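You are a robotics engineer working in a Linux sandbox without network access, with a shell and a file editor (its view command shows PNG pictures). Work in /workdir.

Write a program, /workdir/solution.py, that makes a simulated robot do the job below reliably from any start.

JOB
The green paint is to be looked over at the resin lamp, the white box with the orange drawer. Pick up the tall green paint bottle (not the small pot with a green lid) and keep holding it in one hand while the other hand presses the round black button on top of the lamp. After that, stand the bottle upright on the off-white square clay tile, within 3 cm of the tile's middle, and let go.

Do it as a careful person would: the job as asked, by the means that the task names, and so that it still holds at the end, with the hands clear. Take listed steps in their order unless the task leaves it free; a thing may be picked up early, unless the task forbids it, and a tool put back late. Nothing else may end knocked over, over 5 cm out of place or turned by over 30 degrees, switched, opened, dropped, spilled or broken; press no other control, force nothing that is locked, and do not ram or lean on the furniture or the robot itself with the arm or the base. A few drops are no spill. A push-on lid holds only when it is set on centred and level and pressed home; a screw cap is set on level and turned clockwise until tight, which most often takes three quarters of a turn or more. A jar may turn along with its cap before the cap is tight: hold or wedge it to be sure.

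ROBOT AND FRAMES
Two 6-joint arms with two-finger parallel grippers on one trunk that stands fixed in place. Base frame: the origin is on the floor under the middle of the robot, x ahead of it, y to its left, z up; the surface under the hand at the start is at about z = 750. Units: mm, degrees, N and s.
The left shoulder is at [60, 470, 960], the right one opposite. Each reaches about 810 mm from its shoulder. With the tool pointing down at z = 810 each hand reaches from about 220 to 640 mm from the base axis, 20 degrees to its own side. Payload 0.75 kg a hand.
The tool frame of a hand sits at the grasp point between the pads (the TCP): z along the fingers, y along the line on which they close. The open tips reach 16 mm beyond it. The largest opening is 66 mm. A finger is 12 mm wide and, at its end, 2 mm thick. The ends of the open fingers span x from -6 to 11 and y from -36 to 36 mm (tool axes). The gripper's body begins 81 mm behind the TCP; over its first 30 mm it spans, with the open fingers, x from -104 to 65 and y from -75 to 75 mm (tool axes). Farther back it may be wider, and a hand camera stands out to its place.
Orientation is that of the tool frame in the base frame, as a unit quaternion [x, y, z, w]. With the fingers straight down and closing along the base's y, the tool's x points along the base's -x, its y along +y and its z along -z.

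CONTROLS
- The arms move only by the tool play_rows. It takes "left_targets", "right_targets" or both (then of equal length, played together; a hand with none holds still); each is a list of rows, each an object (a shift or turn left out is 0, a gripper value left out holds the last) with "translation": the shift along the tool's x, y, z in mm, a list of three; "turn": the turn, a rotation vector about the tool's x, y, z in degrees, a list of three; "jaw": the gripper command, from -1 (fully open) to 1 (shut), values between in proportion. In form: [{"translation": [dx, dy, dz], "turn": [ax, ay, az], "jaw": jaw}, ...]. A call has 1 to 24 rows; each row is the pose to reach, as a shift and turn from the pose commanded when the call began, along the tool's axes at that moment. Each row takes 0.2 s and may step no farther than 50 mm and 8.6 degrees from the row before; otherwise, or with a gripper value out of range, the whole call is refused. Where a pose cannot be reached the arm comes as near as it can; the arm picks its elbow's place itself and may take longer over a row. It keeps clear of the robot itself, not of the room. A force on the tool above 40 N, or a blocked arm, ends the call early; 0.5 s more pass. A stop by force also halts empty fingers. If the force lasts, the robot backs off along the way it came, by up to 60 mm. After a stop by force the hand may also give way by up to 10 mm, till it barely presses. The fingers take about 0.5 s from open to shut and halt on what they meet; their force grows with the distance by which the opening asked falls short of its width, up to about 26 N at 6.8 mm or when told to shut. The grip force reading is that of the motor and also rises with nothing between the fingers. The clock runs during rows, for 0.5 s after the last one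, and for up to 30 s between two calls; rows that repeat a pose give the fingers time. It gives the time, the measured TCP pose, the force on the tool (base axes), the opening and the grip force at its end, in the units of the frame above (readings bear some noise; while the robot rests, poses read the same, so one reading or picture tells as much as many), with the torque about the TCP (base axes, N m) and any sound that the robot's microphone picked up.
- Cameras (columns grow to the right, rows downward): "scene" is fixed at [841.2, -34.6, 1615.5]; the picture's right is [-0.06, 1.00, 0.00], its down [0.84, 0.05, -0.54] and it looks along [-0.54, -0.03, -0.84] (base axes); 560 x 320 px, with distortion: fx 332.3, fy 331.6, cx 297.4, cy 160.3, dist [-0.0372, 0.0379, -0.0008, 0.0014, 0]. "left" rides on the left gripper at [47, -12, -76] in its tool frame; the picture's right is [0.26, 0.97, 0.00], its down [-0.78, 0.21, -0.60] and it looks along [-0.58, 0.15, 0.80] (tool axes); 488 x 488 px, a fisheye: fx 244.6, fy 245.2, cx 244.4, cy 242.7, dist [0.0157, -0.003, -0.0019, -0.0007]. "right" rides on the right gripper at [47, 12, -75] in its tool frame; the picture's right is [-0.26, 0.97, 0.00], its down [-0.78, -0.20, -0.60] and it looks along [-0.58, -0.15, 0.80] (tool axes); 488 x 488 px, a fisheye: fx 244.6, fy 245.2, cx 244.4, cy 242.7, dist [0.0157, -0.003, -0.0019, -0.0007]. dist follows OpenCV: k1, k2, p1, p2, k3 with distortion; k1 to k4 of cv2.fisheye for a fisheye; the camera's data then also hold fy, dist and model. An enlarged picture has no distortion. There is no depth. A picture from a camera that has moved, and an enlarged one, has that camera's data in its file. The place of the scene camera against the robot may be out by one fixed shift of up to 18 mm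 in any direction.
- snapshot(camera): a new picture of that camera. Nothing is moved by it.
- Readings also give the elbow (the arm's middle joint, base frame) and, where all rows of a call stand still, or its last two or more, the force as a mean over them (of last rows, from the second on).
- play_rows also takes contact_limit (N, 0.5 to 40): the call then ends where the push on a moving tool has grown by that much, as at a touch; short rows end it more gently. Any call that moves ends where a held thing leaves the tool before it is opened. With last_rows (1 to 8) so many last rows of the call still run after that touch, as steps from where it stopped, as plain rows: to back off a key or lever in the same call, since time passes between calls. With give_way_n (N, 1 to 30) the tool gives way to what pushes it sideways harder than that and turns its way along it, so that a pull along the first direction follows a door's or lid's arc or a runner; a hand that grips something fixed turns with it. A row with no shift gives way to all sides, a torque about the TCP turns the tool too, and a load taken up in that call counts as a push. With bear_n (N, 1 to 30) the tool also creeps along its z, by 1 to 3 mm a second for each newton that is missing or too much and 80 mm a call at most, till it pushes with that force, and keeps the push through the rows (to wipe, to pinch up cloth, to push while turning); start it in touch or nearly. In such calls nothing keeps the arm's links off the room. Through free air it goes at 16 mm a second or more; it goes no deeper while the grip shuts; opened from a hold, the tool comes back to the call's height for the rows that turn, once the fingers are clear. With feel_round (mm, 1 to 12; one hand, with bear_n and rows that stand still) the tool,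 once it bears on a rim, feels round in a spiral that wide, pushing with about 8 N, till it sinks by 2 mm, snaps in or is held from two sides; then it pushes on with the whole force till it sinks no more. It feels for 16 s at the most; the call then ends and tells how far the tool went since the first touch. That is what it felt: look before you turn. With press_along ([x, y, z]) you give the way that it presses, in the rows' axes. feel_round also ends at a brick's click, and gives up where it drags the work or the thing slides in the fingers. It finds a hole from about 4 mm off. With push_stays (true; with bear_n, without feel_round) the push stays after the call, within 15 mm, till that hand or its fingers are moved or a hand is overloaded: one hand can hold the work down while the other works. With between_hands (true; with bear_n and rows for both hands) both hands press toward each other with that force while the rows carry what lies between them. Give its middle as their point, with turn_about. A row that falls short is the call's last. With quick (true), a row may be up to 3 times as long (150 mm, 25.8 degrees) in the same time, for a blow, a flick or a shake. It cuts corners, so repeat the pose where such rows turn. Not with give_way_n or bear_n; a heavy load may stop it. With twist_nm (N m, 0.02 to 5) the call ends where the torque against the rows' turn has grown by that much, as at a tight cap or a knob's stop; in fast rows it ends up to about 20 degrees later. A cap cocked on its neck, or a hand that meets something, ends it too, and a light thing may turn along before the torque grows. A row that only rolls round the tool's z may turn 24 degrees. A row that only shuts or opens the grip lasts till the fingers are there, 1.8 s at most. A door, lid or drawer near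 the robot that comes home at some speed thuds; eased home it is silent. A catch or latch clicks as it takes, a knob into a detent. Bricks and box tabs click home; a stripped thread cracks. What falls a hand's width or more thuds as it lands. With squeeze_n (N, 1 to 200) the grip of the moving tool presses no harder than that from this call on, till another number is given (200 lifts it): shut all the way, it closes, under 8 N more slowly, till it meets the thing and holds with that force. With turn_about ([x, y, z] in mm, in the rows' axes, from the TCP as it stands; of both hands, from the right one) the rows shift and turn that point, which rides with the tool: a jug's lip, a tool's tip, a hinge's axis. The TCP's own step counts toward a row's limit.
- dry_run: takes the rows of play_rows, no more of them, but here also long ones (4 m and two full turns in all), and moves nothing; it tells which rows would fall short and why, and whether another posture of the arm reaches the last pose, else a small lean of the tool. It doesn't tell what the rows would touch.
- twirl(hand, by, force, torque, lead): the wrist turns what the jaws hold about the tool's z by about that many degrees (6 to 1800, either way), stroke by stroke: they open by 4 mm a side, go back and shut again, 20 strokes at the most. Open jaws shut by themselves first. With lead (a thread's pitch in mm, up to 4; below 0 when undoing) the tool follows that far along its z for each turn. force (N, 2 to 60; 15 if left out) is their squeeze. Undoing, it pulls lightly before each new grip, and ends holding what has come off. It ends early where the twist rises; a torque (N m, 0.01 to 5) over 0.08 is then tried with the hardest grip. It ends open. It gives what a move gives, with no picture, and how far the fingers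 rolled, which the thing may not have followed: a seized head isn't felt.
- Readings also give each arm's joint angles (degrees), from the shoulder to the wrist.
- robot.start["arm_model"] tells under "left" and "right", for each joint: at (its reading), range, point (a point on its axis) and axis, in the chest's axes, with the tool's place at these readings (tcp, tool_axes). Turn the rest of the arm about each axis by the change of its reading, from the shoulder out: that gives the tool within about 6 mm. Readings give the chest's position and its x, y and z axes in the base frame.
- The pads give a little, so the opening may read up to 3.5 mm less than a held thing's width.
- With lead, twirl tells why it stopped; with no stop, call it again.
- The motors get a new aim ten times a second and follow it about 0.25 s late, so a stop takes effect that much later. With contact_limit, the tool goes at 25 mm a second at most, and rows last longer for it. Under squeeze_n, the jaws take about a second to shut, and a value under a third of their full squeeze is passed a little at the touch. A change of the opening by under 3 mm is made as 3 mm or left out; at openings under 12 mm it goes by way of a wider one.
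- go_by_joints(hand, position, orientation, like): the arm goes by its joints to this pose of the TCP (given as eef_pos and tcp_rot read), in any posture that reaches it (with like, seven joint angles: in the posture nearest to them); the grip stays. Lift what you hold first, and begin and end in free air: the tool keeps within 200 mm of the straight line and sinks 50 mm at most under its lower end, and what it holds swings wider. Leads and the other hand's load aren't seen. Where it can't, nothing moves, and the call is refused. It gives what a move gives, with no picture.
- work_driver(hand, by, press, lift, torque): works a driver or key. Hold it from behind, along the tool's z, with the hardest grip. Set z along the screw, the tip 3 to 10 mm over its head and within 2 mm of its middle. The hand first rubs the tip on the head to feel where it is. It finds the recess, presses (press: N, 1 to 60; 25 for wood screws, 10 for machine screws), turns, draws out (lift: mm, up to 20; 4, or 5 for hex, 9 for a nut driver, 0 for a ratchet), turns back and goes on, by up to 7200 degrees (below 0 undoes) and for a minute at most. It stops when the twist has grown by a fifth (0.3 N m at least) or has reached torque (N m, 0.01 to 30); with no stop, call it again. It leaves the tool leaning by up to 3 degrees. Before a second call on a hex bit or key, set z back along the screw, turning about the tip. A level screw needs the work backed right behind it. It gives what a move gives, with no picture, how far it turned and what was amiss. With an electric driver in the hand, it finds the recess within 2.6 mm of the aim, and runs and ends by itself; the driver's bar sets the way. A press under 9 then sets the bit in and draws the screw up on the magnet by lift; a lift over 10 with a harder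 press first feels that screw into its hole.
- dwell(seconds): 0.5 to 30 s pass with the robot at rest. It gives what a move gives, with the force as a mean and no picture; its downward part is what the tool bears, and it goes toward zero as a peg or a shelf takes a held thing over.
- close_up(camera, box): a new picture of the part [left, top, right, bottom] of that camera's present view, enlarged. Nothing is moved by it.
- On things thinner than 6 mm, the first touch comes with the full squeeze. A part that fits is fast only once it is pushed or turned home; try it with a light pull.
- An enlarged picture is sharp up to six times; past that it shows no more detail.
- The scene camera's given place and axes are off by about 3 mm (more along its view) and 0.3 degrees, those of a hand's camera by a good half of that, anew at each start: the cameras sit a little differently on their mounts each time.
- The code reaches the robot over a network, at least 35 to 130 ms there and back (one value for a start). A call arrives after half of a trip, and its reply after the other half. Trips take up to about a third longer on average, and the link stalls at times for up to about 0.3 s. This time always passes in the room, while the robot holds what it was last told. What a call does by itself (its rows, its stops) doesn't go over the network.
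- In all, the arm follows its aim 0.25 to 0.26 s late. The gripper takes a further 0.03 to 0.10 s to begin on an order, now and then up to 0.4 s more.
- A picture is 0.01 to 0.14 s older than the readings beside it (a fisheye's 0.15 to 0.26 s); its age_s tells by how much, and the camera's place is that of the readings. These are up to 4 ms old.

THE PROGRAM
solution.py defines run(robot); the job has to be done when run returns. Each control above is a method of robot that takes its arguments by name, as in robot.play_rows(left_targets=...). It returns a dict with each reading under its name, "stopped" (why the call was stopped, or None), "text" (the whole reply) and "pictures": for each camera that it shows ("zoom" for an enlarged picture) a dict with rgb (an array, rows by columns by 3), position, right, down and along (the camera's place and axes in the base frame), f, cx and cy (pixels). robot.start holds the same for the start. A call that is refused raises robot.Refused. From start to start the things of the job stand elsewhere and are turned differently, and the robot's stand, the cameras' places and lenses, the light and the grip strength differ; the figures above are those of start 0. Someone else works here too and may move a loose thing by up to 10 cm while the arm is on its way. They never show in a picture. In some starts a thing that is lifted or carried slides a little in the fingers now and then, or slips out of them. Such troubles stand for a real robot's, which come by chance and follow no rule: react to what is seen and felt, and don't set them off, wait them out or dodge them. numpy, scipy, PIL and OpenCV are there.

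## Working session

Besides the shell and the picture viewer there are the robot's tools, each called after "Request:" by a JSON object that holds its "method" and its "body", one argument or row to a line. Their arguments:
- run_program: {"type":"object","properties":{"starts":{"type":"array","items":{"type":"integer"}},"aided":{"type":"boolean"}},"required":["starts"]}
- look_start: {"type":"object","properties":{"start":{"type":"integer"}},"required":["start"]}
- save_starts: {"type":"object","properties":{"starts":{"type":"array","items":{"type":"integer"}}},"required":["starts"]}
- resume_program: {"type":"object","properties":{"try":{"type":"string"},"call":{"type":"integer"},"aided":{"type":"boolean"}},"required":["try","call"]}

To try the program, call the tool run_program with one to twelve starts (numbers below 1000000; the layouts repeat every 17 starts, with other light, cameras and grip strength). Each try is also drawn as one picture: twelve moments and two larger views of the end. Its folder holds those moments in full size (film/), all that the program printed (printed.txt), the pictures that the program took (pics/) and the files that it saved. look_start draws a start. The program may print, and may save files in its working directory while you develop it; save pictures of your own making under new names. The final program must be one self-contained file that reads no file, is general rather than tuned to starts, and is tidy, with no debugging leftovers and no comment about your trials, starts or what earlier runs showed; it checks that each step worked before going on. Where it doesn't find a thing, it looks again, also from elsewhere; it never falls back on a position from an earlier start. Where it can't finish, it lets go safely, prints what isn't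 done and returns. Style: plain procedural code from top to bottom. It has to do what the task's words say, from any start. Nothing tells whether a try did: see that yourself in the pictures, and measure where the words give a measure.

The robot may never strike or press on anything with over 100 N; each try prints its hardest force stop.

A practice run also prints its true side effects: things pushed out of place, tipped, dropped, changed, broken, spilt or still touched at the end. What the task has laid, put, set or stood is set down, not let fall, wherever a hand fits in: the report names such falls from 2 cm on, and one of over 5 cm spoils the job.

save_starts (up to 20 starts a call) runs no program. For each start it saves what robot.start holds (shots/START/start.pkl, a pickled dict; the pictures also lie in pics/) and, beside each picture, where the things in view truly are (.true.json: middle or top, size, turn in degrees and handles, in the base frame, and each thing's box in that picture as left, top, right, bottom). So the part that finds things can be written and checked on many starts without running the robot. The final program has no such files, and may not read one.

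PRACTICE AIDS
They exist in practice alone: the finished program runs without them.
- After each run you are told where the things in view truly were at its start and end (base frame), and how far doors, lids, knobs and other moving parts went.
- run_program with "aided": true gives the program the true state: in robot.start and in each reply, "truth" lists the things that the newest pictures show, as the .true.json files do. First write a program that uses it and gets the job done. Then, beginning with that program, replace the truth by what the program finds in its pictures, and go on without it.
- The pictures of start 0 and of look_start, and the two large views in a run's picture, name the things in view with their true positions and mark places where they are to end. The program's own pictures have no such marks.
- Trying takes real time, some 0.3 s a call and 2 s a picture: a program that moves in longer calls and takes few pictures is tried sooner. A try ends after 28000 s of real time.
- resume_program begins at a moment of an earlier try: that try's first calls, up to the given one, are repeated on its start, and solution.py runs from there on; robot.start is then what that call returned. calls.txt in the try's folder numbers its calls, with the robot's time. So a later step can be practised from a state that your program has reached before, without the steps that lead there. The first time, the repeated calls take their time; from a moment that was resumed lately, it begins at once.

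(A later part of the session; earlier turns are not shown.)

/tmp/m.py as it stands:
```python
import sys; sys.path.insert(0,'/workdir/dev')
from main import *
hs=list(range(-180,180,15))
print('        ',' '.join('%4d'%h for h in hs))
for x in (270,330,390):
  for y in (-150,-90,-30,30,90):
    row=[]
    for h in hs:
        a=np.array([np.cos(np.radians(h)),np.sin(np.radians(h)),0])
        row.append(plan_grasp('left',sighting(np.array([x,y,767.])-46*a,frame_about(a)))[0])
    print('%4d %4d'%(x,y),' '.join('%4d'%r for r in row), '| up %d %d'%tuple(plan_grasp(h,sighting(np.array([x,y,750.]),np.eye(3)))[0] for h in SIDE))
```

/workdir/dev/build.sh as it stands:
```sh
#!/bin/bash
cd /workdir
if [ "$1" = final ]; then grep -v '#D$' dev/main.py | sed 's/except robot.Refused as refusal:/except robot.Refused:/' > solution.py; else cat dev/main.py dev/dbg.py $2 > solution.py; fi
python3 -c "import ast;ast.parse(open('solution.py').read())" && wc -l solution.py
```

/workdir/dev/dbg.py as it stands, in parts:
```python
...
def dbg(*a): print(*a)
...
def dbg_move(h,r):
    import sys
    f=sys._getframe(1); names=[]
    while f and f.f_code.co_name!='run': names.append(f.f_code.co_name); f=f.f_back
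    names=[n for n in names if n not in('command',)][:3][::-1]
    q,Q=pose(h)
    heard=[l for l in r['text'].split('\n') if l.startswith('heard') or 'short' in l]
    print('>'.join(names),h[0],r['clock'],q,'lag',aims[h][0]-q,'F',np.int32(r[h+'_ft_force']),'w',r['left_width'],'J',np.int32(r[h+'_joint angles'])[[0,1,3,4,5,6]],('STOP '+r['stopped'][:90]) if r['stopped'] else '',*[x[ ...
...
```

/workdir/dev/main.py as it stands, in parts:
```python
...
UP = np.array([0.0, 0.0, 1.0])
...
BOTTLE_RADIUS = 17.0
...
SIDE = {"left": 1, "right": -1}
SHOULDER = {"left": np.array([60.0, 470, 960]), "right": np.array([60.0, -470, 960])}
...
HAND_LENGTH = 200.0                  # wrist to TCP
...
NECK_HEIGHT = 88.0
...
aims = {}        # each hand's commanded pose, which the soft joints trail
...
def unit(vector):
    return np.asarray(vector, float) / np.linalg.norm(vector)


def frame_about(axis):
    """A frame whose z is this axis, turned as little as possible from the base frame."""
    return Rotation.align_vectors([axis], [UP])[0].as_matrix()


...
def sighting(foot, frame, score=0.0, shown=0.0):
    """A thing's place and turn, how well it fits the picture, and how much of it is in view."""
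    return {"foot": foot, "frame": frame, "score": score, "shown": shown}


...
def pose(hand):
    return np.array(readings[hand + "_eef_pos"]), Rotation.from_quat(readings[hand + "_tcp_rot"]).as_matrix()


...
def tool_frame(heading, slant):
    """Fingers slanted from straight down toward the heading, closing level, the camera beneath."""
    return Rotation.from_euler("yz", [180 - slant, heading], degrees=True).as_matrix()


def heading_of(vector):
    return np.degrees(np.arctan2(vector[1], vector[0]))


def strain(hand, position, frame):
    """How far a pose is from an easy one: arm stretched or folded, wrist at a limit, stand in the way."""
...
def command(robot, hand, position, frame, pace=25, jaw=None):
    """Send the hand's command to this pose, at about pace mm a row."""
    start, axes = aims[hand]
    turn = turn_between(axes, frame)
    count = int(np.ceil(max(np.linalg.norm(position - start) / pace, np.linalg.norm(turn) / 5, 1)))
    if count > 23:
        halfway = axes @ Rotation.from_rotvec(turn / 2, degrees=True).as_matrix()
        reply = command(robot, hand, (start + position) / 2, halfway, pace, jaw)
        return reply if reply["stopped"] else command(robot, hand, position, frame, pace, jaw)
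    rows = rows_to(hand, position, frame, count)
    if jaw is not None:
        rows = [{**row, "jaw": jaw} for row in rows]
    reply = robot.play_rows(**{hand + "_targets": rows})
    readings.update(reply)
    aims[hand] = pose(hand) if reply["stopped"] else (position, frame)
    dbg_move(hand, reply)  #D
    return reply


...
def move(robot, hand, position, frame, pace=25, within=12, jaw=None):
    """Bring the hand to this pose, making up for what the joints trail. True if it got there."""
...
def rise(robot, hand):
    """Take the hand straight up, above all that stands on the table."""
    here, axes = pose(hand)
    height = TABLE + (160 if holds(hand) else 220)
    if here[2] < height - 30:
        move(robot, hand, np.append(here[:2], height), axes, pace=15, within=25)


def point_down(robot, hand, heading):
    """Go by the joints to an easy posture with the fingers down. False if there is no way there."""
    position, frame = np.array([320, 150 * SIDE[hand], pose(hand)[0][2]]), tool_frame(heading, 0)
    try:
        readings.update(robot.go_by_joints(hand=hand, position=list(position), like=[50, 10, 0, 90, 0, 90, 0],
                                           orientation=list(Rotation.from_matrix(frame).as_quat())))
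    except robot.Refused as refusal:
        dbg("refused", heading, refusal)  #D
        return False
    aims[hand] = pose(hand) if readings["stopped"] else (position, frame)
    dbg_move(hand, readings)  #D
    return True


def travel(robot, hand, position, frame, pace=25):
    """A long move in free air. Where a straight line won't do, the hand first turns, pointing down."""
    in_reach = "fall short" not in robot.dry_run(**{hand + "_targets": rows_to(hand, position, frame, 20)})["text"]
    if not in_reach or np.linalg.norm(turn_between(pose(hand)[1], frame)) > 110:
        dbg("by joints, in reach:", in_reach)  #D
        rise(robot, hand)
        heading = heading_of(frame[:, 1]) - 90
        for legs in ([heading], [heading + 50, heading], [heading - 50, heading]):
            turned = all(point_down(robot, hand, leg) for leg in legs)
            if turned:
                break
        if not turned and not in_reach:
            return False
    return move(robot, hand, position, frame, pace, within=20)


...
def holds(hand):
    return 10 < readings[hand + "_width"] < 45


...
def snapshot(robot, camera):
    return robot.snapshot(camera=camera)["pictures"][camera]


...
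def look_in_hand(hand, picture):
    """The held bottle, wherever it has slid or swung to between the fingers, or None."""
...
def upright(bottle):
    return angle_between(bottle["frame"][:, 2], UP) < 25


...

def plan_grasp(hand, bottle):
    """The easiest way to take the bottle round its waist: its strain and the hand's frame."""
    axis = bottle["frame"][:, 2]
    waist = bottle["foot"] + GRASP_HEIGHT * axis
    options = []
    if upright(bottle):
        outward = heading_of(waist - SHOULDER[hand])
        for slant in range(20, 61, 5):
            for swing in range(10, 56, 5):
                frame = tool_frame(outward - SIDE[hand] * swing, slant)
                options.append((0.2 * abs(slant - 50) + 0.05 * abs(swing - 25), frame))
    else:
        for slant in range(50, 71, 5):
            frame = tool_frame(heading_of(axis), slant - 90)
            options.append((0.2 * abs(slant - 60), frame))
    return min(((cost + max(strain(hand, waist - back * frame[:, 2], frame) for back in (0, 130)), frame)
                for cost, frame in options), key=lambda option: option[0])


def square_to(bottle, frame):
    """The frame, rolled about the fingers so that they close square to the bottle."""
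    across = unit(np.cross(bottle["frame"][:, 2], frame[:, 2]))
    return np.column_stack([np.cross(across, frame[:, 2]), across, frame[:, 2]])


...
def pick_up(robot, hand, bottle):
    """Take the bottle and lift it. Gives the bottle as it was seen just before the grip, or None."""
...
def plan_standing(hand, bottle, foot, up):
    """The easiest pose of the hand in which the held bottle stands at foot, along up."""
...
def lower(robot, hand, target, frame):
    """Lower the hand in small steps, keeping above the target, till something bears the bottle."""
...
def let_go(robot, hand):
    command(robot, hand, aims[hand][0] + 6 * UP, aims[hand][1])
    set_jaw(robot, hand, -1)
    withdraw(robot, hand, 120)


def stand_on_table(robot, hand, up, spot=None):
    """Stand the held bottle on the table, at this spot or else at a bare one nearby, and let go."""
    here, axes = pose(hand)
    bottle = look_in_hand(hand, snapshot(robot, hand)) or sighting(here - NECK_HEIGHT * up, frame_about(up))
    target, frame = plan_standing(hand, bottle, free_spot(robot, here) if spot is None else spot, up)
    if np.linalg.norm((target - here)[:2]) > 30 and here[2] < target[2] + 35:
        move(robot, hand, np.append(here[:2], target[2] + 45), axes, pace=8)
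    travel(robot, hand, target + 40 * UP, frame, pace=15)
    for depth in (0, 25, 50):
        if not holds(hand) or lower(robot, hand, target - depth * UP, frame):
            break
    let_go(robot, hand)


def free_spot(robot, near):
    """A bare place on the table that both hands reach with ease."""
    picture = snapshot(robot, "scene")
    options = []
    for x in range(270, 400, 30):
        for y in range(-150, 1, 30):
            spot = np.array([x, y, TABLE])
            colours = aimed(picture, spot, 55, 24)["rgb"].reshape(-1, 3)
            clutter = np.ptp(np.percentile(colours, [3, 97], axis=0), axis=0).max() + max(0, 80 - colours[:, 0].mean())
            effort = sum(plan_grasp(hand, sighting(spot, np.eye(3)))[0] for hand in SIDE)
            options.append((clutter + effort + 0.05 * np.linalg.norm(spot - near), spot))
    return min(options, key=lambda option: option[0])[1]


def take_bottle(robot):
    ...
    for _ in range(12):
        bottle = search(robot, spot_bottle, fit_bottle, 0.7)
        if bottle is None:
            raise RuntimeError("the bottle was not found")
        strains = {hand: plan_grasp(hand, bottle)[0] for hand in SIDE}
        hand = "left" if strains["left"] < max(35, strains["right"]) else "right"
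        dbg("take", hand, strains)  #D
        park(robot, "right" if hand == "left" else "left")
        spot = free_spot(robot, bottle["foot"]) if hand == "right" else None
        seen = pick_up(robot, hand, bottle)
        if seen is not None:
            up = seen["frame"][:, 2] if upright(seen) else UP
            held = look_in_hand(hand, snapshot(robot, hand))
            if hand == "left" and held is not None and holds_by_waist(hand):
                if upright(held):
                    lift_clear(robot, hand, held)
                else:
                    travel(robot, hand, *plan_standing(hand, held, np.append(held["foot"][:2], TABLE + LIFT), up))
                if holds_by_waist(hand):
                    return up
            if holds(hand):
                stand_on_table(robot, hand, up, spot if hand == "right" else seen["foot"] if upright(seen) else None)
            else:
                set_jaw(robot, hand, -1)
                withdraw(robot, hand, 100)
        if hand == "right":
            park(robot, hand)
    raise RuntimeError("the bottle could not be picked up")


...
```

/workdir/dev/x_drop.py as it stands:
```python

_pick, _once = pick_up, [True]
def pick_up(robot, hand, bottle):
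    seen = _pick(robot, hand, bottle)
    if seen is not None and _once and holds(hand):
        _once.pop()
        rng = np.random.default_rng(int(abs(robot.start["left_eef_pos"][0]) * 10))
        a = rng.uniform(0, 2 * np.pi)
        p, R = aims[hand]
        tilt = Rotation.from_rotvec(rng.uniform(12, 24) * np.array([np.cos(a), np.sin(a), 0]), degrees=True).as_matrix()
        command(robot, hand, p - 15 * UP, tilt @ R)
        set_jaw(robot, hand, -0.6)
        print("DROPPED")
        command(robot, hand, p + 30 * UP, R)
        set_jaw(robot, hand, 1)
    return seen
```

```bash
cd /workdir && python3 - <<'EOF'
p='dev/main.py'; s=open(p).read()
def rep(a,b):
    global s
    assert s.count(a)==1,(s.count(a),a)
    s=s.replace(a,b)
rep('''    aims[hand] = pose(hand) if reply["stopped"] else (position, frame)
    dbg_move(hand, reply)''','''    fell_short = "out of reach" in reply["text"] and np.linalg.norm(pose(hand)[0] - position) > 25
    aims[hand] = pose(hand) if reply["stopped"] or fell_short else (position, frame)
    dbg_move(hand, reply)''')
rep('''def point_down(robot, hand, heading):
    """Go by the joints to an easy posture with the fingers down. False if there is no way there."""
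    position, frame = np.array([320, 150 * SIDE[hand], pose(hand)[0][2]]), tool_frame(heading, 0)
''','''def point_down(robot, hand, roll):
    """Go by the joints to an easy posture, fingers down and the wrist rolled so far. False if there is no way."""
    position = np.array([320, 150 * SIDE[hand], pose(hand)[0][2]])
    frame = tool_frame(heading_of(position - SHOULDER[hand]) + np.clip(roll, -160, 160), 0)
''')
rep('''dbg("refused", heading, refusal)''','''dbg("refused", roll, refusal)''')
rep('''        heading = heading_of(frame[:, 1]) - 90
        for legs in ([heading], [heading + 50, heading], [heading - 50, heading]):
''','''        outward = heading_of(position - HAND_LENGTH * frame[:, 2] - SHOULDER[hand])
        roll = (heading_of(frame[:, 1]) - 90 - outward + 180) % 360 - 180
        for legs in ([roll], [60, roll], [-60, roll]):
''')
rep('''def plan_grasp(hand, bottle):
''','''def can_stand(bottle, frame):
    """Whether a hand that grips the bottle in this frame would be clear of the table as it stands it up."""
    axis = frame.T @ bottle["frame"][:, 2]
    return axis[0] < 0 and axis[2] < -0.17


def plan_grasp(hand, bottle):
''')
rep('''        for slant in range(50, 71, 5):
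            frame = tool_frame(heading_of(axis), slant - 90)
            options.append((0.2 * abs(slant - 60), frame))
''','''        for slant in (-40, -35, -30, -25, -20, 0, 20):
            for turn in (0, 180):
                frame = tool_frame(heading_of(axis) + turn, slant)
                options.append((0.2 * abs(slant + 30) if can_stand(bottle, frame) else 15 + 0.1 * abs(slant), frame))
''')
rep('''    across = unit(np.cross(bottle["frame"][:, 2], frame[:, 2]))
''','''    across = unit(np.cross(bottle["frame"][:, 2], frame[:, 2]))
    across *= np.sign(across @ frame[:, 1])
''')
rep('''def free_spot(robot, near):
''','''def lay_on_table(robot, hand, bottle, spot):
    """Lay the held bottle at this spot with its cap to the left, so that the left hand can stand it up."""
    rise(robot, hand)
    waist = spot + BOTTLE_RADIUS * UP
    turns = Rotation.from_euler("z", np.array([[80], [65], [95]]) - heading_of(bottle["frame"][:, 2]), degrees=True)
    frame = min(turns.as_matrix() @ pose(hand)[1], key=lambda f: strain(hand, waist, f))
    target = waist - 7 * frame[:, 2]
    if travel(robot, hand, target + 50 * UP, frame, pace=15):
        lower(robot, hand, target, frame)
    let_go(robot, hand)


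def free_spot(robot, near):
''')
rep('for y in range(-150, 1, 30):','for y in range(-120, 121, 30):')
rep('''        spot = free_spot(robot, bottle["foot"]) if hand == "right" else None
        seen = pick_up(robot, hand, bottle)
        if seen is not None:
''','''        spot = None if hand == "left" and upright(bottle) else free_spot(robot, bottle["foot"])
        seen = pick_up(robot, hand, bottle)
        if seen is not None and holds(hand) and not can_stand(seen, pose(hand)[1]):
            lay_on_table(robot, hand, seen, spot)
        elif seen is not None:
''')
rep('''spot if hand == "right" else seen["foot"] if upright(seen) else None)''','''seen["foot"] if spot is None else spot)''')
open(p,'w').write(s)
EOF
dev/build.sh dbg dev/x_drop.py; export OMP_NUM_THREADS=1; python3 /tmp/m.py
```

```text
938 solution.py
         -180 -165 -150 -135 -120 -105  -90  -75  -60  -45  -30  -15    0   15   30   45   60   75   90  105  120  135  150  165
 270 -150   89  130  127   88   58   34   24   66   52   58   77   95  107  145  109   71   41   17    7   49   34   41   60   78 | up 0 1
 270  -90   30   73   78   37   18   20   22   42   51   39   38   36   48   88   60   20    1    3    5   30   33   24   21   19 | up 0 0
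 270  -30    0   12   29   17   17   19   22   36   44   39   32   20   17   28   13    0    1    3    5   22   33   24   17    5 | up 0 0
 270   30    0    5   15   17   17   19   20   34   42   30   15   15   15    2    0    0    1    3    6   22   35   24   15    5 | up 0 0
 270   90    0    5   15   17   17   18   10   18   21   17    8    2    1    0    0    0    1    3    6   20   36   26   15    5 | up 0 0
 330 -150   99  138  160  120   88   61   41   30   41   39   58   84  116  155  144  103   71   44   24   13   24   22   41   67 | up 0 0
 330  -90   40   79  113   72   39   19   18   18   29   18   18   26   57   97   98   55   22    1    0    1   12    0    1    9 | up 0 0
 330  -30    0   21   56   28   17   17   17   17   17   17   17   17   17   39   49   11    0    0    0    0   17    0    0    0 | up 0 0
 330   30    0    0    2   15   15   15   15   15   15   15   15   15   15   15    6    0    0    0    0    1   11    1    0    0 | up 0 0
 330   90    0    0    0    0    2   15   15   15   15   15   15   15   13    2    0    0    0    0    0    2    9    5    1    0 | up 0 0
 390 -150  115  150  189  156  123   94   72   58   94   60   77  102  132  167  180  139  106   77   55   41   77   43   60   85 | up 5 0
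 390  -90   58   92  133  113   77   47   23   19   58   18   22   45   75  109  135   95   60   30    6    2   48    1    5   28 | up 0 0
 390  -30    2   34   79   73   34   18   17   17   17   17   17   17   19   51   92   55   17    0    0    0    9    0    0    0 | up 0 0
 390   30    0    0   22   35   17   17   17   17   17   17   17   17   17   17   37   19    0    0    0    0    7    5    0    0 | up 0 0
 390   90    0    0    0    2   15   15   15   15   15   15   15   15   15   15   10    0    0    0    0    0    2   10    1    0 | up 0 0
```

```bash
cd /workdir && python3 - <<'EOF'
p='dev/main.py'; s=open(p).read()
a=s.index('def stand_on_table('); b=s.index('def free_spot(')
s=s[:a]+'''def set_down(robot, hand, target, frame):
    """Carry the bottle over the table, lower the hand toward this pose till the bottle rests, and let go."""
    here, axes = pose(hand)
    if np.linalg.norm((target - here)[:2]) > 30 and here[2] < target[2] + 35:
        move(robot, hand, np.append(here[:2], target[2] + 45), axes, pace=8)
    travel(robot, hand, target + 40 * UP, frame, pace=15)
    for depth in (0, 25, 50):
        if not holds(hand) or lower(robot, hand, target - depth * UP, frame):
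            break
    let_go(robot, hand)


def stand_on_table(robot, hand, up, spot=None):
    """Stand the held bottle on the table, at this spot or else at a bare one nearby."""
    here = pose(hand)[0]
    bottle = look_in_hand(hand, snapshot(robot, hand)) or sighting(here - NECK_HEIGHT * up, frame_about(up))
    set_down(robot, hand, *plan_standing(hand, bottle, free_spot(robot, here) if spot is None else spot, up))


def lay_on_table(robot, hand, bottle, spot):
    """Lay the held bottle at this spot with its cap to the left, so that the left hand can stand it up."""
    waist = spot + BOTTLE_RADIUS * UP
    turns = Rotation.from_euler("z", np.array([[80], [65], [95]]) - heading_of(bottle["frame"][:, 2]), degrees=True)
    frame = min(turns.as_matrix() @ pose(hand)[1], key=lambda f: strain(hand, waist, f))
    set_down(robot, hand, waist - 7 * frame[:, 2], frame)


'''+s[b:]
open(p,'w').write(s)
EOF
dev/build.sh dbg dev/x_drop.py
```

```text
939 solution.py
```

Request:
{"method": "run_program", "body": {
  "starts": [5,9,1,2,3,6,7,8,11]
}}

```text
start 5: the program ran to its end; ended at 118 s after 97 calls; force stops 0; side effects: none; picture: runs/033_start5/film.png
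truly, at the start (base frame, mm): acrylic paint bottle middle [366.0, 28.0, 799.0], turned 67.0 degrees; resin lamp button middle [635.0, -80.0, 843.0], slid to -0.0 (shut 0.0, open 2.0); dry clay tile middle [266.0, -49.0, 754.0], turned -143.0 degrees; lid middle [366.0, 28.0, 846.0], turned 67.0 degrees; pink polymer clay slab middle [460.0, -170.0, 754.0], turned -84.0 degrees; clay disc middle [461.0, 121.0, 754.0], turned -90.0 degrees; clay disc middle [460.0, 191.0, 754.0], turned -90.0 degrees; rinsing cup middle [525.0, 72.0, 788.0], turned -90.0 degrees; sponge middle [585.0, -165.0, 766.0]; yellow clay ball middle [566.0, 150.0, 763.0]; back roller middle [594.0, -345.0, 855.0], turned to 0.0 degrees (shut 0.0, open 360.0); clay roller crank middle [566.0, -393.0, 874.0], turned to 0.0 degrees (shut 0.0, open 360.0); resin lamp drawer middle [633.0, -30.0, 774.0], slid to 0.0 (shut 0.0, open 100.0); green paint pot lid middle [649.0, 169.0, 779.0], turned -90.0 degrees; resin lamp middle [670.0, -30.0, 795.0], turned -90.0 degrees; green paint pot middle [649.0, 169.0, 765.0], turned -90.0 degrees
truly, at the end (base frame, mm): acrylic paint bottle middle [273.0, -55.0, 807.0], turned -155.0 degrees; resin lamp button middle [635.0, -80.0, 843.0], slid to -0.0 (shut 0.0, open 2.0); dry clay tile middle [266.0, -49.0, 754.0], turned -143.0 degrees; lid middle [274.0, -55.0, 854.0], turned -155.0 degrees; clay disc middle [461.0, 121.0, 754.0], turned -90.0 degrees; clay disc middle [460.0, 191.0, 754.0], turned -90.0 degrees; rinsing cup middle [525.0, 72.0, 788.0], turned -90.0 degrees; clay roller crank middle [566.0, -393.0, 874.0], turned to 0.0 degrees (shut 0.0, open 360.0); yellow clay ball middle [566.0, 150.0, 763.0]; pink polymer clay slab middle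 [460.0, -170.0, 754.0], turned -84.0 degrees; resin lamp drawer middle [633.0, -30.0, 774.0], slid to 0.0 (shut 0.0, open 100.0); green paint pot lid middle [649.0, 169.0, 779.0], turned -90.0 degrees; green paint pot middle [649.0, 169.0, 765.0], turned -90.0 degrees; resin pot lid middle [672.0, 109.0, 779.0], turned -90.0 degrees; sponge middle [585.0, -165.0, 766.0]; resin lamp middle [670.0, -30.0, 795.0], turned -90.0 degrees
truly, parts that move: resin lamp button slides from 0 (shut) to 2 (open) mm: -0 at the start, -0 to 1.5 on the way, -0 at the end; back roller turns from 0 (shut) to 360 (open) degrees: 0 at the start, 0 to 0 on the way, 0 at the end; clay roller crank turns from 0 (shut) to 360 (open) degrees: 0 at the start, 0 to 0 on the way, 0 at the end; resin lamp drawer slides from 0 (shut) to 100 (open) mm: 0 at the start, 0 to 0 on the way, 0 at the end
Done.

start 9: the program ran to its end; ended at 358 s after 352 calls; force stops 0; side effects: stock2 green tipped; picture: runs/033_start9/film.png
truly, at the start (base frame, mm): acrylic paint bottle middle [306.0, -25.0, 799.0], turned 126.0 degrees; resin lamp button middle [685.0, -130.0, 843.0], slid to -0.0 (shut 0.0, open 2.0); dry clay tile middle [252.0, 74.0, 754.0], turned 63.0 degrees; lid middle [306.0, -25.0, 846.0], turned 126.0 degrees; clay disc middle [510.0, 140.0, 754.0], turned -90.0 degrees; clay disc middle [511.0, 70.0, 754.0], turned -90.0 degrees; rinsing cup middle [575.0, 22.0, 788.0], turned -90.0 degrees; yellow clay ball middle [616.0, 100.0, 763.0]; pink polymer clay slab middle [510.0, -220.0, 754.0], turned -84.0 degrees; green paint pot lid middle [699.0, 119.0, 779.0], turned -90.0 degrees; red paint pot lid middle [688.0, 242.0, 779.0], turned -90.0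 degrees; green paint pot middle [699.0, 119.0, 765.0], turned -90.0 degrees
truly, at the end (base frame, mm): acrylic paint bottle middle [200.0, -8.0, 767.0], turned -173.0 degrees; resin lamp button middle [685.0, -130.0, 843.0], slid to -0.0 (shut 0.0, open 2.0); dry clay tile middle [252.0, 74.0, 754.0], turned 63.0 degrees; clay roller crank middle [616.0, -443.0, 874.0], turned to 0.0 degrees (shut 0.0, open 360.0); back roller middle [644.0, -395.0, 855.0], turned to 0.0 degrees (shut 0.0, open 360.0); ribbed modelling tool middle [562.0, 423.0, 754.0], turned -160.0 degrees; pink polymer clay slab middle [510.0, -220.0, 754.0], turned -84.0 degrees
truly, parts that move: resin lamp button slides from 0 (shut) to 2 (open) mm: -0 at the start, -0 to -0 on the way, -0 at the end; clay roller crank turns from 0 (shut) to 360 (open) degrees: 0 at the start, 0 to 0 on the way, 0 at the end; back roller turns from 0 (shut) to 360 (open) degrees: 0 at the start, 0 to 0 on the way, 0 at the end; resin lamp drawer slides from 0 (shut) to 100 (open) mm: 0 at the start, 0 to 0 on the way, 0 at the end; pink booklet cover turns from 0 (shut) to 178 (open) degrees: -0 at the start, -0 to -0 on the way, -0 at the end
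Gave up: the bottle could not be picked up
 
Not done: pressing the button with the bottle in hand; stand

start 1: the program ran to its end; ended at 162 s after 129 calls; force stops 0; side effects: none; picture: runs/033_start1/film.png
truly, at the start (base frame, mm): acrylic paint bottle middle [287.0, -180.0, 799.0], turned 161.0 degrees; resin lamp button middle [685.0, -180.0, 843.0], slid to -0.0 (shut 0.0, open 2.0); dry clay tile middle [405.0, 31.0, 754.0], turned 52.0 degrees; lid middle [287.0, -180.0, 846.0], turned 161.0 degrees; clay roller crank middle [616.0, -493.0, 874.0], turned to 0.0 degrees (shut 0.0, open 360.0); clay disc middle [511.0, 20.0, 754.0], turned -90.0 degrees; clay disc middle [510.0, 90.0, 754.0], turned -90.0 degrees; back roller middle [644.0, -445.0, 855.0], turned to 0.0 degrees (shut 0.0, open 360.0); rinsing cup middle [575.0, -28.0, 788.0], turned -90.0 degrees; pink polymer clay slab middle [510.0, -270.0, 754.0], turned -84.0 degrees; yellow clay ball middle [616.0, 50.0, 763.0]; sponge middle [635.0, -265.0, 766.0]; green paint pot lid middle [699.0, 69.0, 779.0], turned -90.0 degrees; green paint pot middle [699.0, 69.0, 765.0], turned -90.0 degrees; red paint pot lid middle [688.0, 192.0, 779.0], turned -90.0 degrees; resin pot lid middle [722.0, 9.0, 779.0], turned -90.0 degrees
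truly, at the end (base frame, mm): acrylic paint bottle middle [408.0, 25.0, 807.0], turned -156.0 degrees; resin lamp button middle [685.0, -180.0, 843.0], slid to -0.0 (shut 0.0, open 2.0); dry clay tile middle [405.0, 31.0, 754.0], turned 53.0 degrees; lid middle [408.0, 25.0, 854.0], turned -156.0 degrees; clay disc middle [510.0, 90.0, 754.0], turned -90.0 degrees; clay disc middle [511.0, 20.0, 754.0], turned -90.0 degrees; rinsing cup middle [575.0, -28.0, 788.0], turned -90.0 degrees; yellow clay ball middle [616.0, 50.0, 763.0]; clay roller crank middle [616.0, -493.0, 874.0], turned to 0.0 degrees (shut 0.0, open 360.0); red paint pot lid middle [688.0, 192.0, 779.0], turned -90.0 degrees; green paint pot lid middle [699.0, 69.0, 779.0], turned -90.0 degrees; back roller middle [644.0, -445.0, 855.0], turned to 0.0 degrees (shut 0.0, open 360.0); red paint pot middle [688.0, 192.0, 765.0], turned -90.0 degrees; ribbed modelling tool middle [562.0, 373.0, 754.0], turned -160.0 degrees; green paint pot middle [699.0, 69.0, 765.0], turned -90.0 degrees; blue paint pot lid middle [728.0, 138.0, 779.0], turned -90.0 degrees
truly, parts that move: resin lamp button slides from 0 (shut) to 2 (open) mm: -0 at the start, -0 to 1.5 on the way, -0 at the end; clay roller crank turns from 0 (shut) to 360 (open) degrees: 0 at the start, 0 to 0 on the way, 0 at the end; back roller turns from 0 (shut) to 360 (open) degrees: 0 at the start, 0 to 0 on the way, 0 at the end; resin lamp drawer slides from 0 (shut) to 100 (open) mm: 0 at the start, 0 to 0 on the way, 0 at the end; pink booklet cover turns from 0 (shut) to 178 (open) degrees: -0 at the start, -0 to -0 on the way, -0 at the end
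Done.

start 2: the program ran to its end; ended at 224 s after 196 calls; force stops 0; side effects: none; picture: runs/033_start2/film.png
truly, at the start (base frame, mm): acrylic paint bottle middle [267.0, -155.0, 799.0], turned -82.0 degrees; resin lamp button middle [685.0, -180.0, 843.0], slid to -0.0 (shut 0.0, open 2.0); dry clay tile middle [236.0, -72.0, 754.0], turned 167.0 degrees; lid middle [267.0, -155.0, 846.0], turned -82.0 degrees; clay disc middle [511.0, 21.0, 754.0], turned -90.0 degrees; clay disc middle [510.0, 91.0, 754.0], turned -90.0 degrees; rinsing cup middle [575.0, -28.0, 788.0], turned -90.0 degrees; yellow clay ball middle [616.0, 50.0, 763.0]; pink polymer clay slab middle [510.0, -270.0, 754.0], turned -84.0 degrees; clay roller crank middle [616.0, -493.0, 874.0], turned to 0.0 degrees (shut 0.0, open 360.0); green paint pot lid middle [699.0, 69.0, 779.0], turned -90.0 degrees; back roller middle [644.0, -445.0, 855.0], turned to 0.0 degrees (shut 0.0, open 360.0); green paint pot middle [699.0, 69.0, 765.0], turned -90.0 degrees; red paint pot lid middle [688.0, 192.0, 779.0], turned -90.0 degrees; resin pot lid middle [722.0, 9.0, 779.0], turned -90.0 degrees; resin lamp drawer middle [683.0, -130.0, 774.0], slid to 0.0 (shut 0.0, open 100.0)
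truly, at the end (base frame, mm): acrylic paint bottle middle [239.0, -79.0, 807.0], turned -104.0 degrees; resin lamp button middle [685.0, -180.0, 843.0], slid to -0.0 (shut 0.0, open 2.0); dry clay tile middle [236.0, -72.0, 754.0], turned 167.0 degrees; lid middle [239.0, -79.0, 854.0], turned -104.0 degrees; clay disc middle [511.0, 21.0, 754.0], turned -90.0 degrees; clay disc middle [510.0, 91.0, 754.0], turned -90.0 degrees; rinsing cup middle [575.0, -28.0, 788.0], turned -90.0 degrees; clay roller crank middle [616.0, -493.0, 874.0], turned to 0.0 degrees (shut 0.0, open 360.0); yellow clay ball middle [616.0, 50.0, 763.0]; back roller middle [644.0, -445.0, 855.0], turned to 0.0 degrees (shut 0.0, open 360.0); pink polymer clay slab middle [510.0, -270.0, 754.0], turned -84.0 degrees; green paint pot lid middle [699.0, 69.0, 779.0], turned -90.0 degrees
truly, parts that move: resin lamp button slides from 0 (shut) to 2 (open) mm: -0 at the start, -0 to 1.5 on the way, -0 at the end; clay roller crank turns from 0 (shut) to 360 (open) degrees: 0 at the start, 0 to 0 on the way, 0 at the end; back roller turns from 0 (shut) to 360 (open) degrees: 0 at the start, 0 to 0 on the way, 0 at the end; resin lamp drawer slides from 0 (shut) to 100 (open) mm: 0 at the start, 0 to 0 on the way, 0 at the end; pink booklet cover turns from 0 (shut) to 178 (open) degrees: -0 at the start, -0 to -0 on the way, -0 at the end
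Done.

start 3: the program ran to its end; ended at 128 s after 97 calls; force stops 0; side effects: none; picture: runs/033_start3/film.png
truly, at the start (base frame, mm): acrylic paint bottle middle [376.0, -130.0, 799.0], turned 0.0 degrees; resin lamp button middle [685.0, -130.0, 843.0], slid to -0.0 (shut 0.0, open 2.0); dry clay tile middle [394.0, 61.0, 754.0], turned -36.0 degrees; lid middle [376.0, -130.0, 846.0], turned 0.0 degrees; clay disc middle [511.0, 71.0, 754.0], turned -90.0 degrees; clay disc middle [510.0, 141.0, 754.0], turned -90.0 degrees; rinsing cup middle [575.0, 22.0, 788.0], turned -90.0 degrees; yellow clay ball middle [616.0, 100.0, 763.0]; pink polymer clay slab middle [510.0, -220.0, 754.0], turned -84.0 degrees; green paint pot lid middle [699.0, 119.0, 779.0], turned -90.0 degrees; green paint pot middle [699.0, 119.0, 765.0], turned -90.0 degrees; resin pot lid middle [722.0, 59.0, 779.0], turned -90.0 degrees; red paint pot lid middle [688.0, 242.0, 779.0], turned -90.0 degrees; resin lamp drawer middle [683.0, -80.0, 774.0], slid to 0.0 (shut 0.0, open 100.0); resin pot middle [722.0, 59.0, 765.0], turned -90.0 degrees; red paint pot middle [688.0, 242.0, 765.0], turned -90.0 degrees
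truly, at the end (base frame, mm): acrylic paint bottle middle [399.0, 60.0, 807.0], turned -81.0 degrees; resin lamp button middle [685.0, -130.0, 843.0], slid to -0.0 (shut 0.0, open 2.0); dry clay tile middle [394.0, 61.0, 754.0], turned -36.0 degrees; lid middle [399.0, 60.0, 854.0], turned -81.0 degrees; clay disc middle [510.0, 141.0, 754.0], turned -90.0 degrees; clay disc middle [511.0, 71.0, 754.0], turned -90.0 degrees; rinsing cup middle [575.0, 22.0, 788.0], turned -90.0 degrees; yellow clay ball middle [616.0, 100.0, 763.0]; clay roller crank middle [616.0, -443.0, 874.0], turned to 0.0 degrees (shut 0.0, open 360.0); back roller middle [644.0, -395.0, 855.0], turned to 0.0 degrees (shut 0.0, open 360.0); red paint pot lid middle [688.0, 242.0, 779.0], turned -90.0 degrees; ribbed modelling tool middle [562.0, 424.0, 754.0], turned -160.0 degrees; green paint pot lid middle [699.0, 119.0, 779.0], turned -90.0 degrees; red paint pot middle [688.0, 242.0, 765.0], turned -90.0 degrees; green paint pot middle [699.0, 119.0, 765.0], turned -90.0 degrees; blue paint pot lid middle [728.0, 188.0, 779.0], turned -90.0 degrees
truly, parts that move: resin lamp button slides from 0 (shut) to 2 (open) mm: -0 at the start, -0 to 1.5 on the way, -0 at the end; resin lamp drawer slides from 0 (shut) to 100 (open) mm: 0 at the start, 0 to 0 on the way, 0 at the end; clay roller crank turns from 0 (shut) to 360 (open) degrees: 0 at the start, 0 to 0 on the way, 0 at the end; back roller turns from 0 (shut) to 360 (open) degrees: 0 at the start, 0 to 0 on the way, 0 at the end
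Done.

start 6: the program ran to its end; ended at 113 s after 89 calls; force stops 0; side effects: none; picture: runs/033_start6/film.png
truly, at the start (base frame, mm): acrylic paint bottle middle [361.0, -162.0, 799.0], turned -8.0 degrees; resin lamp button middle [635.0, -130.0, 843.0], slid to -0.0 (shut 0.0, open 2.0); dry clay tile middle [279.0, -69.0, 754.0], turned -128.0 degrees; clay roller crank middle [566.0, -443.0, 874.0], turned to 0.0 degrees (shut 0.0, open 360.0); back roller middle [594.0, -395.0, 855.0], turned to 0.0 degrees (shut 0.0, open 360.0); lid middle [361.0, -162.0, 846.0], turned -8.0 degrees; clay disc middle [461.0, 71.0, 754.0], turned -90.0 degrees; rinsing cup middle [525.0, 22.0, 788.0], turned -90.0 degrees; clay disc middle [460.0, 141.0, 754.0], turned -90.0 degrees; pink polymer clay slab middle [460.0, -220.0, 754.0], turned -84.0 degrees; yellow clay ball middle [566.0, 100.0, 763.0]; sponge middle [585.0, -215.0, 766.0]; green paint pot lid middle [649.0, 119.0, 779.0], turned -90.0 degrees; resin lamp drawer middle [633.0, -80.0, 774.0], slid to 0.0 (shut 0.0, open 100.0); green paint pot middle [649.0, 119.0, 765.0], turned -90.0 degrees; resin pot lid middle [672.0, 59.0, 779.0], turned -90.0 degrees
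truly, at the end (base frame, mm): acrylic paint bottle middle [278.0, -77.0, 807.0], turned -66.0 degrees; resin lamp button middle [635.0, -130.0, 843.0], slid to -0.0 (shut 0.0, open 2.0); dry clay tile middle [279.0, -69.0, 754.0], turned -128.0 degrees; lid middle [278.0, -76.0, 854.0], turned -66.0 degrees; clay disc middle [461.0, 71.0, 754.0], turned -90.0 degrees; clay disc middle [460.0, 141.0, 754.0], turned -90.0 degrees; rinsing cup middle [525.0, 22.0, 788.0], turned -90.0 degrees; clay roller crank middle [566.0, -443.0, 874.0], turned to 0.0 degrees (shut 0.0, open 360.0); back roller middle [594.0, -395.0, 855.0], turned to 0.0 degrees (shut 0.0, open 360.0); yellow clay ball middle [566.0, 100.0, 763.0]; pink polymer clay slab middle [460.0, -220.0, 754.0], turned -84.0 degrees; resin lamp drawer middle [633.0, -80.0, 774.0], slid to 0.0 (shut 0.0, open 100.0); green paint pot lid middle [649.0, 119.0, 779.0], turned -90.0 degrees; green paint pot middle [649.0, 119.0, 765.0], turned -90.0 degrees; sponge middle [585.0, -215.0, 766.0]; resin lamp middle [670.0, -80.0, 795.0], turned -90.0 degrees
truly, parts that move: resin lamp button slides from 0 (shut) to 2 (open) mm: -0 at the start, -0 to 1.5 on the way, -0 at the end; clay roller crank turns from 0 (shut) to 360 (open) degrees: 0 at the start, 0 to 0 on the way, 0 at the end; back roller turns from 0 (shut) to 360 (open) degrees: 0 at the start, 0 to 0 on the way, 0 at the end; resin lamp drawer slides from 0 (shut) to 100 (open) mm: 0 at the start, 0 to 0 on the way, 0 at the end
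Done.

start 7: the program ran to its end; ended at 180 s after 137 calls; force stops 0; side effects: stock2 green/cap was dropped, not set down; picture: runs/033_start7/film.png
truly, at the start (base frame, mm): acrylic paint bottle middle [417.0, 25.0, 799.0], turned -4.0 degrees; resin lamp button middle [685.0, -130.0, 843.0], slid to -0.0 (shut 0.0, open 2.0); dry clay tile middle [309.0, 113.0, 754.0], turned 77.0 degrees; lid middle [417.0, 25.0, 846.0], turned -4.0 degrees; clay disc middle [510.0, 140.0, 754.0], turned -90.0 degrees; clay disc middle [511.0, 70.0, 754.0], turned -90.0 degrees; pink polymer clay slab middle [510.0, -220.0, 754.0], turned -84.0 degrees; rinsing cup middle [575.0, 22.0, 788.0], turned -90.0 degrees; yellow clay ball middle [616.0, 100.0, 763.0]
truly, at the end (base frame, mm): acrylic paint bottle middle [311.0, 108.0, 807.0], turned -127.0 degrees; resin lamp button middle [685.0, -130.0, 843.0], slid to -0.0 (shut 0.0, open 2.0); dry clay tile middle [309.0, 113.0, 754.0], turned 77.0 degrees; lid middle [310.0, 108.0, 854.0], turned -127.0 degrees; clay disc middle [510.0, 140.0, 754.0], turned -90.0 degrees; clay disc middle [511.0, 70.0, 754.0], turned -90.0 degrees; clay roller crank middle [616.0, -443.0, 874.0], turned to 0.0 degrees (shut 0.0, open 360.0); ribbed modelling tool middle [562.0, 423.0, 754.0], turned -160.0 degrees; rinsing cup middle [575.0, 22.0, 788.0], turned -90.0 degrees; yellow clay ball middle [616.0, 100.0, 763.0]; back roller middle [644.0, -395.0, 855.0], turned to 0.0 degrees (shut 0.0, open 360.0); red paint pot lid middle [688.0, 242.0, 779.0], turned -90.0 degrees; red paint pot middle [688.0, 242.0, 765.0], turned -90.0 degrees; green paint pot lid middle [699.0, 119.0, 779.0], turned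 -90.0 degrees; yellow paint pot lid middle [715.0, 300.0, 779.0], turned -90.0 degrees; green paint pot middle [699.0, 119.0, 765.0], turned -90.0 degrees
truly, parts that move: resin lamp button slides from 0 (shut) to 2 (open) mm: -0 at the start, -0 to 1.5 on the way, -0 at the end; clay roller crank turns from 0 (shut) to 360 (open) degrees: 0 at the start, 0 to 0 on the way, 0 at the end; back roller turns from 0 (shut) to 360 (open) degrees: 0 at the start, 0 to 0 on the way, 0 at the end; resin lamp drawer slides from 0 (shut) to 100 (open) mm: 0 at the start, 0 to 0 on the way, 0 at the end; pink booklet cover turns from 0 (shut) to 178 (open) degrees: -0 at the start, -0 to -0 on the way, -0 at the end
pick_up>pick_up>move l 58.0 [444.6  54.7 801.2] lag [0. 0. 0 STOP stopped in row 13 (left hand): the held thing left the tool; the commanded pose is now the
pick_up>pick_up>move l 78.9 [440.8  52.9 807. ] lag [0. 0. 0 STOP stopped in row 14 (left hand): the held thing left the tool; the commanded pose is now the
Done.

start 8: the program ran to its end; ended at 123 s after 95 calls; force stops 0; side effects: none; picture: runs/033_start8/film.png
truly, at the start (base frame, mm): acrylic paint bottle middle [311.0, -121.0, 799.0], turned -22.0 degrees; resin lamp button middle [685.0, -180.0, 843.0], slid to -0.0 (shut 0.0, open 2.0); dry clay tile middle [411.0, 10.0, 754.0], turned 38.0 degrees; lid middle [311.0, -121.0, 846.0], turned -22.0 degrees; clay disc middle [511.0, 20.0, 754.0], turned -90.0 degrees; clay disc middle [510.0, 90.0, 754.0], turned -90.0 degrees; rinsing cup middle [575.0, -28.0, 788.0], turned -90.0 degrees; pink polymer clay slab middle [510.0, -270.0, 754.0], turned -84.0 degrees; yellow clay ball middle [616.0, 50.0, 763.0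]; green paint pot lid middle [699.0, 69.0, 779.0], turned -90.0 degrees; clay roller crank middle [616.0, -493.0, 874.0], turned to 0.0 degrees (shut 0.0, open 360.0); sponge middle [635.0, -265.0, 766.0]; back roller middle [644.0, -445.0, 855.0], turned to 0.0 degrees (shut 0.0, open 360.0); green paint pot middle [699.0, 69.0, 765.0], turned -90.0 degrees; red paint pot lid middle [688.0, 192.0, 779.0], turned -90.0 degrees; resin pot lid middle [722.0, 9.0, 779.0], turned -90.0 degrees
truly, at the end (base frame, mm): acrylic paint bottle middle [415.0, 6.0, 807.0], turned -109.0 degrees; resin lamp button middle [685.0, -180.0, 843.0], slid to -0.0 (shut 0.0, open 2.0); dry clay tile middle [411.0, 10.0, 754.0], turned 38.0 degrees; lid middle [415.0, 6.0, 854.0], turned -109.0 degrees; clay disc middle [510.0, 90.0, 754.0], turned -90.0 degrees; clay disc middle [511.0, 20.0, 754.0], turned -90.0 degrees; rinsing cup middle [575.0, -28.0, 788.0], turned -90.0 degrees; yellow clay ball middle [616.0, 50.0, 763.0]; clay roller crank middle [616.0, -493.0, 874.0], turned to 0.0 degrees (shut 0.0, open 360.0); red paint pot lid middle [688.0, 192.0, 779.0], turned -90.0 degrees; green paint pot lid middle [699.0, 69.0, 779.0], turned -90.0 degrees; red paint pot middle [688.0, 192.0, 765.0], turned -90.0 degrees; ribbed modelling tool middle [562.0, 373.0, 754.0], turned -160.0 degrees; green paint pot middle [699.0, 69.0, 765.0], turned -90.0 degrees; back roller middle [644.0, -445.0, 855.0], turned to 0.0 degrees (shut 0.0, open 360.0); blue paint pot lid middle [728.0, 138.0, 779.0], turned -90.0 degrees
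truly, parts that move: resin lamp button slides from 0 (shut) to 2 (open) mm: -0 at the start, -0 to 1.5 on the way, -0 at the end; clay roller crank turns from 0 (shut) to 360 (open) degrees: 0 at the start, 0 to 0 on the way, 0 at the end; back roller turns from 0 (shut) to 360 (open) degrees: 0 at the start, 0 to 0 on the way, 0 at the end; resin lamp drawer slides from 0 (shut) to 100 (open) mm: 0 at the start, 0 to 0 on the way, 0 at the end
Done.

start 11: the program ran to its end; ended at 180 s after 136 calls; force stops 0; side effects: none; picture: runs/033_start11/film.png
truly, at the start (base frame, mm): acrylic paint bottle middle [316.0, -67.0, 799.0], turned 45.0 degrees; resin lamp button middle [685.0, -180.0, 843.0], slid to -0.0 (shut 0.0, open 2.0); dry clay tile middle [369.0, 47.0, 754.0], turned -50.0 degrees; lid middle [316.0, -67.0, 846.0], turned 45.0 degrees; clay disc middle [510.0, 90.0, 754.0], turned -90.0 degrees; clay disc middle [511.0, 20.0, 754.0], turned -90.0 degrees; pink polymer clay slab middle [510.0, -270.0, 754.0], turned -84.0 degrees; rinsing cup middle [575.0, -28.0, 788.0], turned -90.0 degrees; yellow clay ball middle [616.0, 50.0, 763.0]; sponge middle [635.0, -265.0, 766.0]; back roller middle [644.0, -445.0, 855.0], turned to 0.0 degrees (shut 0.0, open 360.0); clay roller crank middle [616.0, -493.0, 874.0], turned to 0.0 degrees (shut 0.0, open 360.0); green paint pot lid middle [699.0, 69.0, 779.0], turned -90.0 degrees; resin lamp drawer middle [683.0, -130.0, 774.0], slid to 0.0 (shut 0.0, open 100.0); red paint pot lid middle [688.0, 192.0, 779.0], turned -90.0 degrees; green paint pot middle [699.0, 69.0, 765.0], turned -90.0 degrees
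truly, at the end (base frame, mm): acrylic paint bottle middle [370.0, 42.0, 807.0], turned -37.0 degrees; resin lamp button middle [685.0, -180.0, 843.0], slid to -0.0 (shut 0.0, open 2.0); dry clay tile middle [369.0, 47.0, 754.0], turned -50.0 degrees; lid middle [370.0, 42.0, 854.0], turned -37.0 degrees; clay disc middle [510.0, 90.0, 754.0], turned -90.0 degrees; clay disc middle [511.0, 20.0, 754.0], turned -90.0 degrees; rinsing cup middle [575.0, -28.0, 788.0], turned -90.0 degrees; yellow clay ball middle [616.0, 50.0, 763.0]; clay roller crank middle [616.0, -493.0, 874.0], turned to 0.0 degrees (shut 0.0, open 360.0); ribbed modelling tool middle [562.0, 373.0, 754.0], turned -160.0 degrees; back roller middle [644.0, -445.0, 855.0], turned to 0.0 degrees (shut 0.0, open 360.0); red paint pot lid middle [688.0, 192.0, 779.0], turned -90.0 degrees; red paint pot middle [688.0, 192.0, 765.0], turned -90.0 degrees; pink polymer clay slab middle [510.0, -270.0, 754.0], turned -84.0 degrees; green paint pot lid middle [699.0, 69.0, 779.0], turned -90.0 degrees; green paint pot middle [699.0, 69.0, 765.0], turned -90.0 degrees
truly, parts that move: resin lamp button slides from 0 (shut) to 2 (open) mm: -0 at the start, -0 to 1.5 on the way, -0 at the end; back roller turns from 0 (shut) to 360 (open) degrees: 0 at the start, 0 to 0 on the way, 0 at the end; clay roller crank turns from 0 (shut) to 360 (open) degrees: 0 at the start, 0 to 0 on the way, 0 at the end; resin lamp drawer slides from 0 (shut) to 100 (open) mm: 0 at the start, 0 to 0 on the way, 0 at the end; pink booklet cover turns from 0 (shut) to 178 (open) degrees: -0 at the start, -0 to -0 on the way, -0 at the end
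Done.
```

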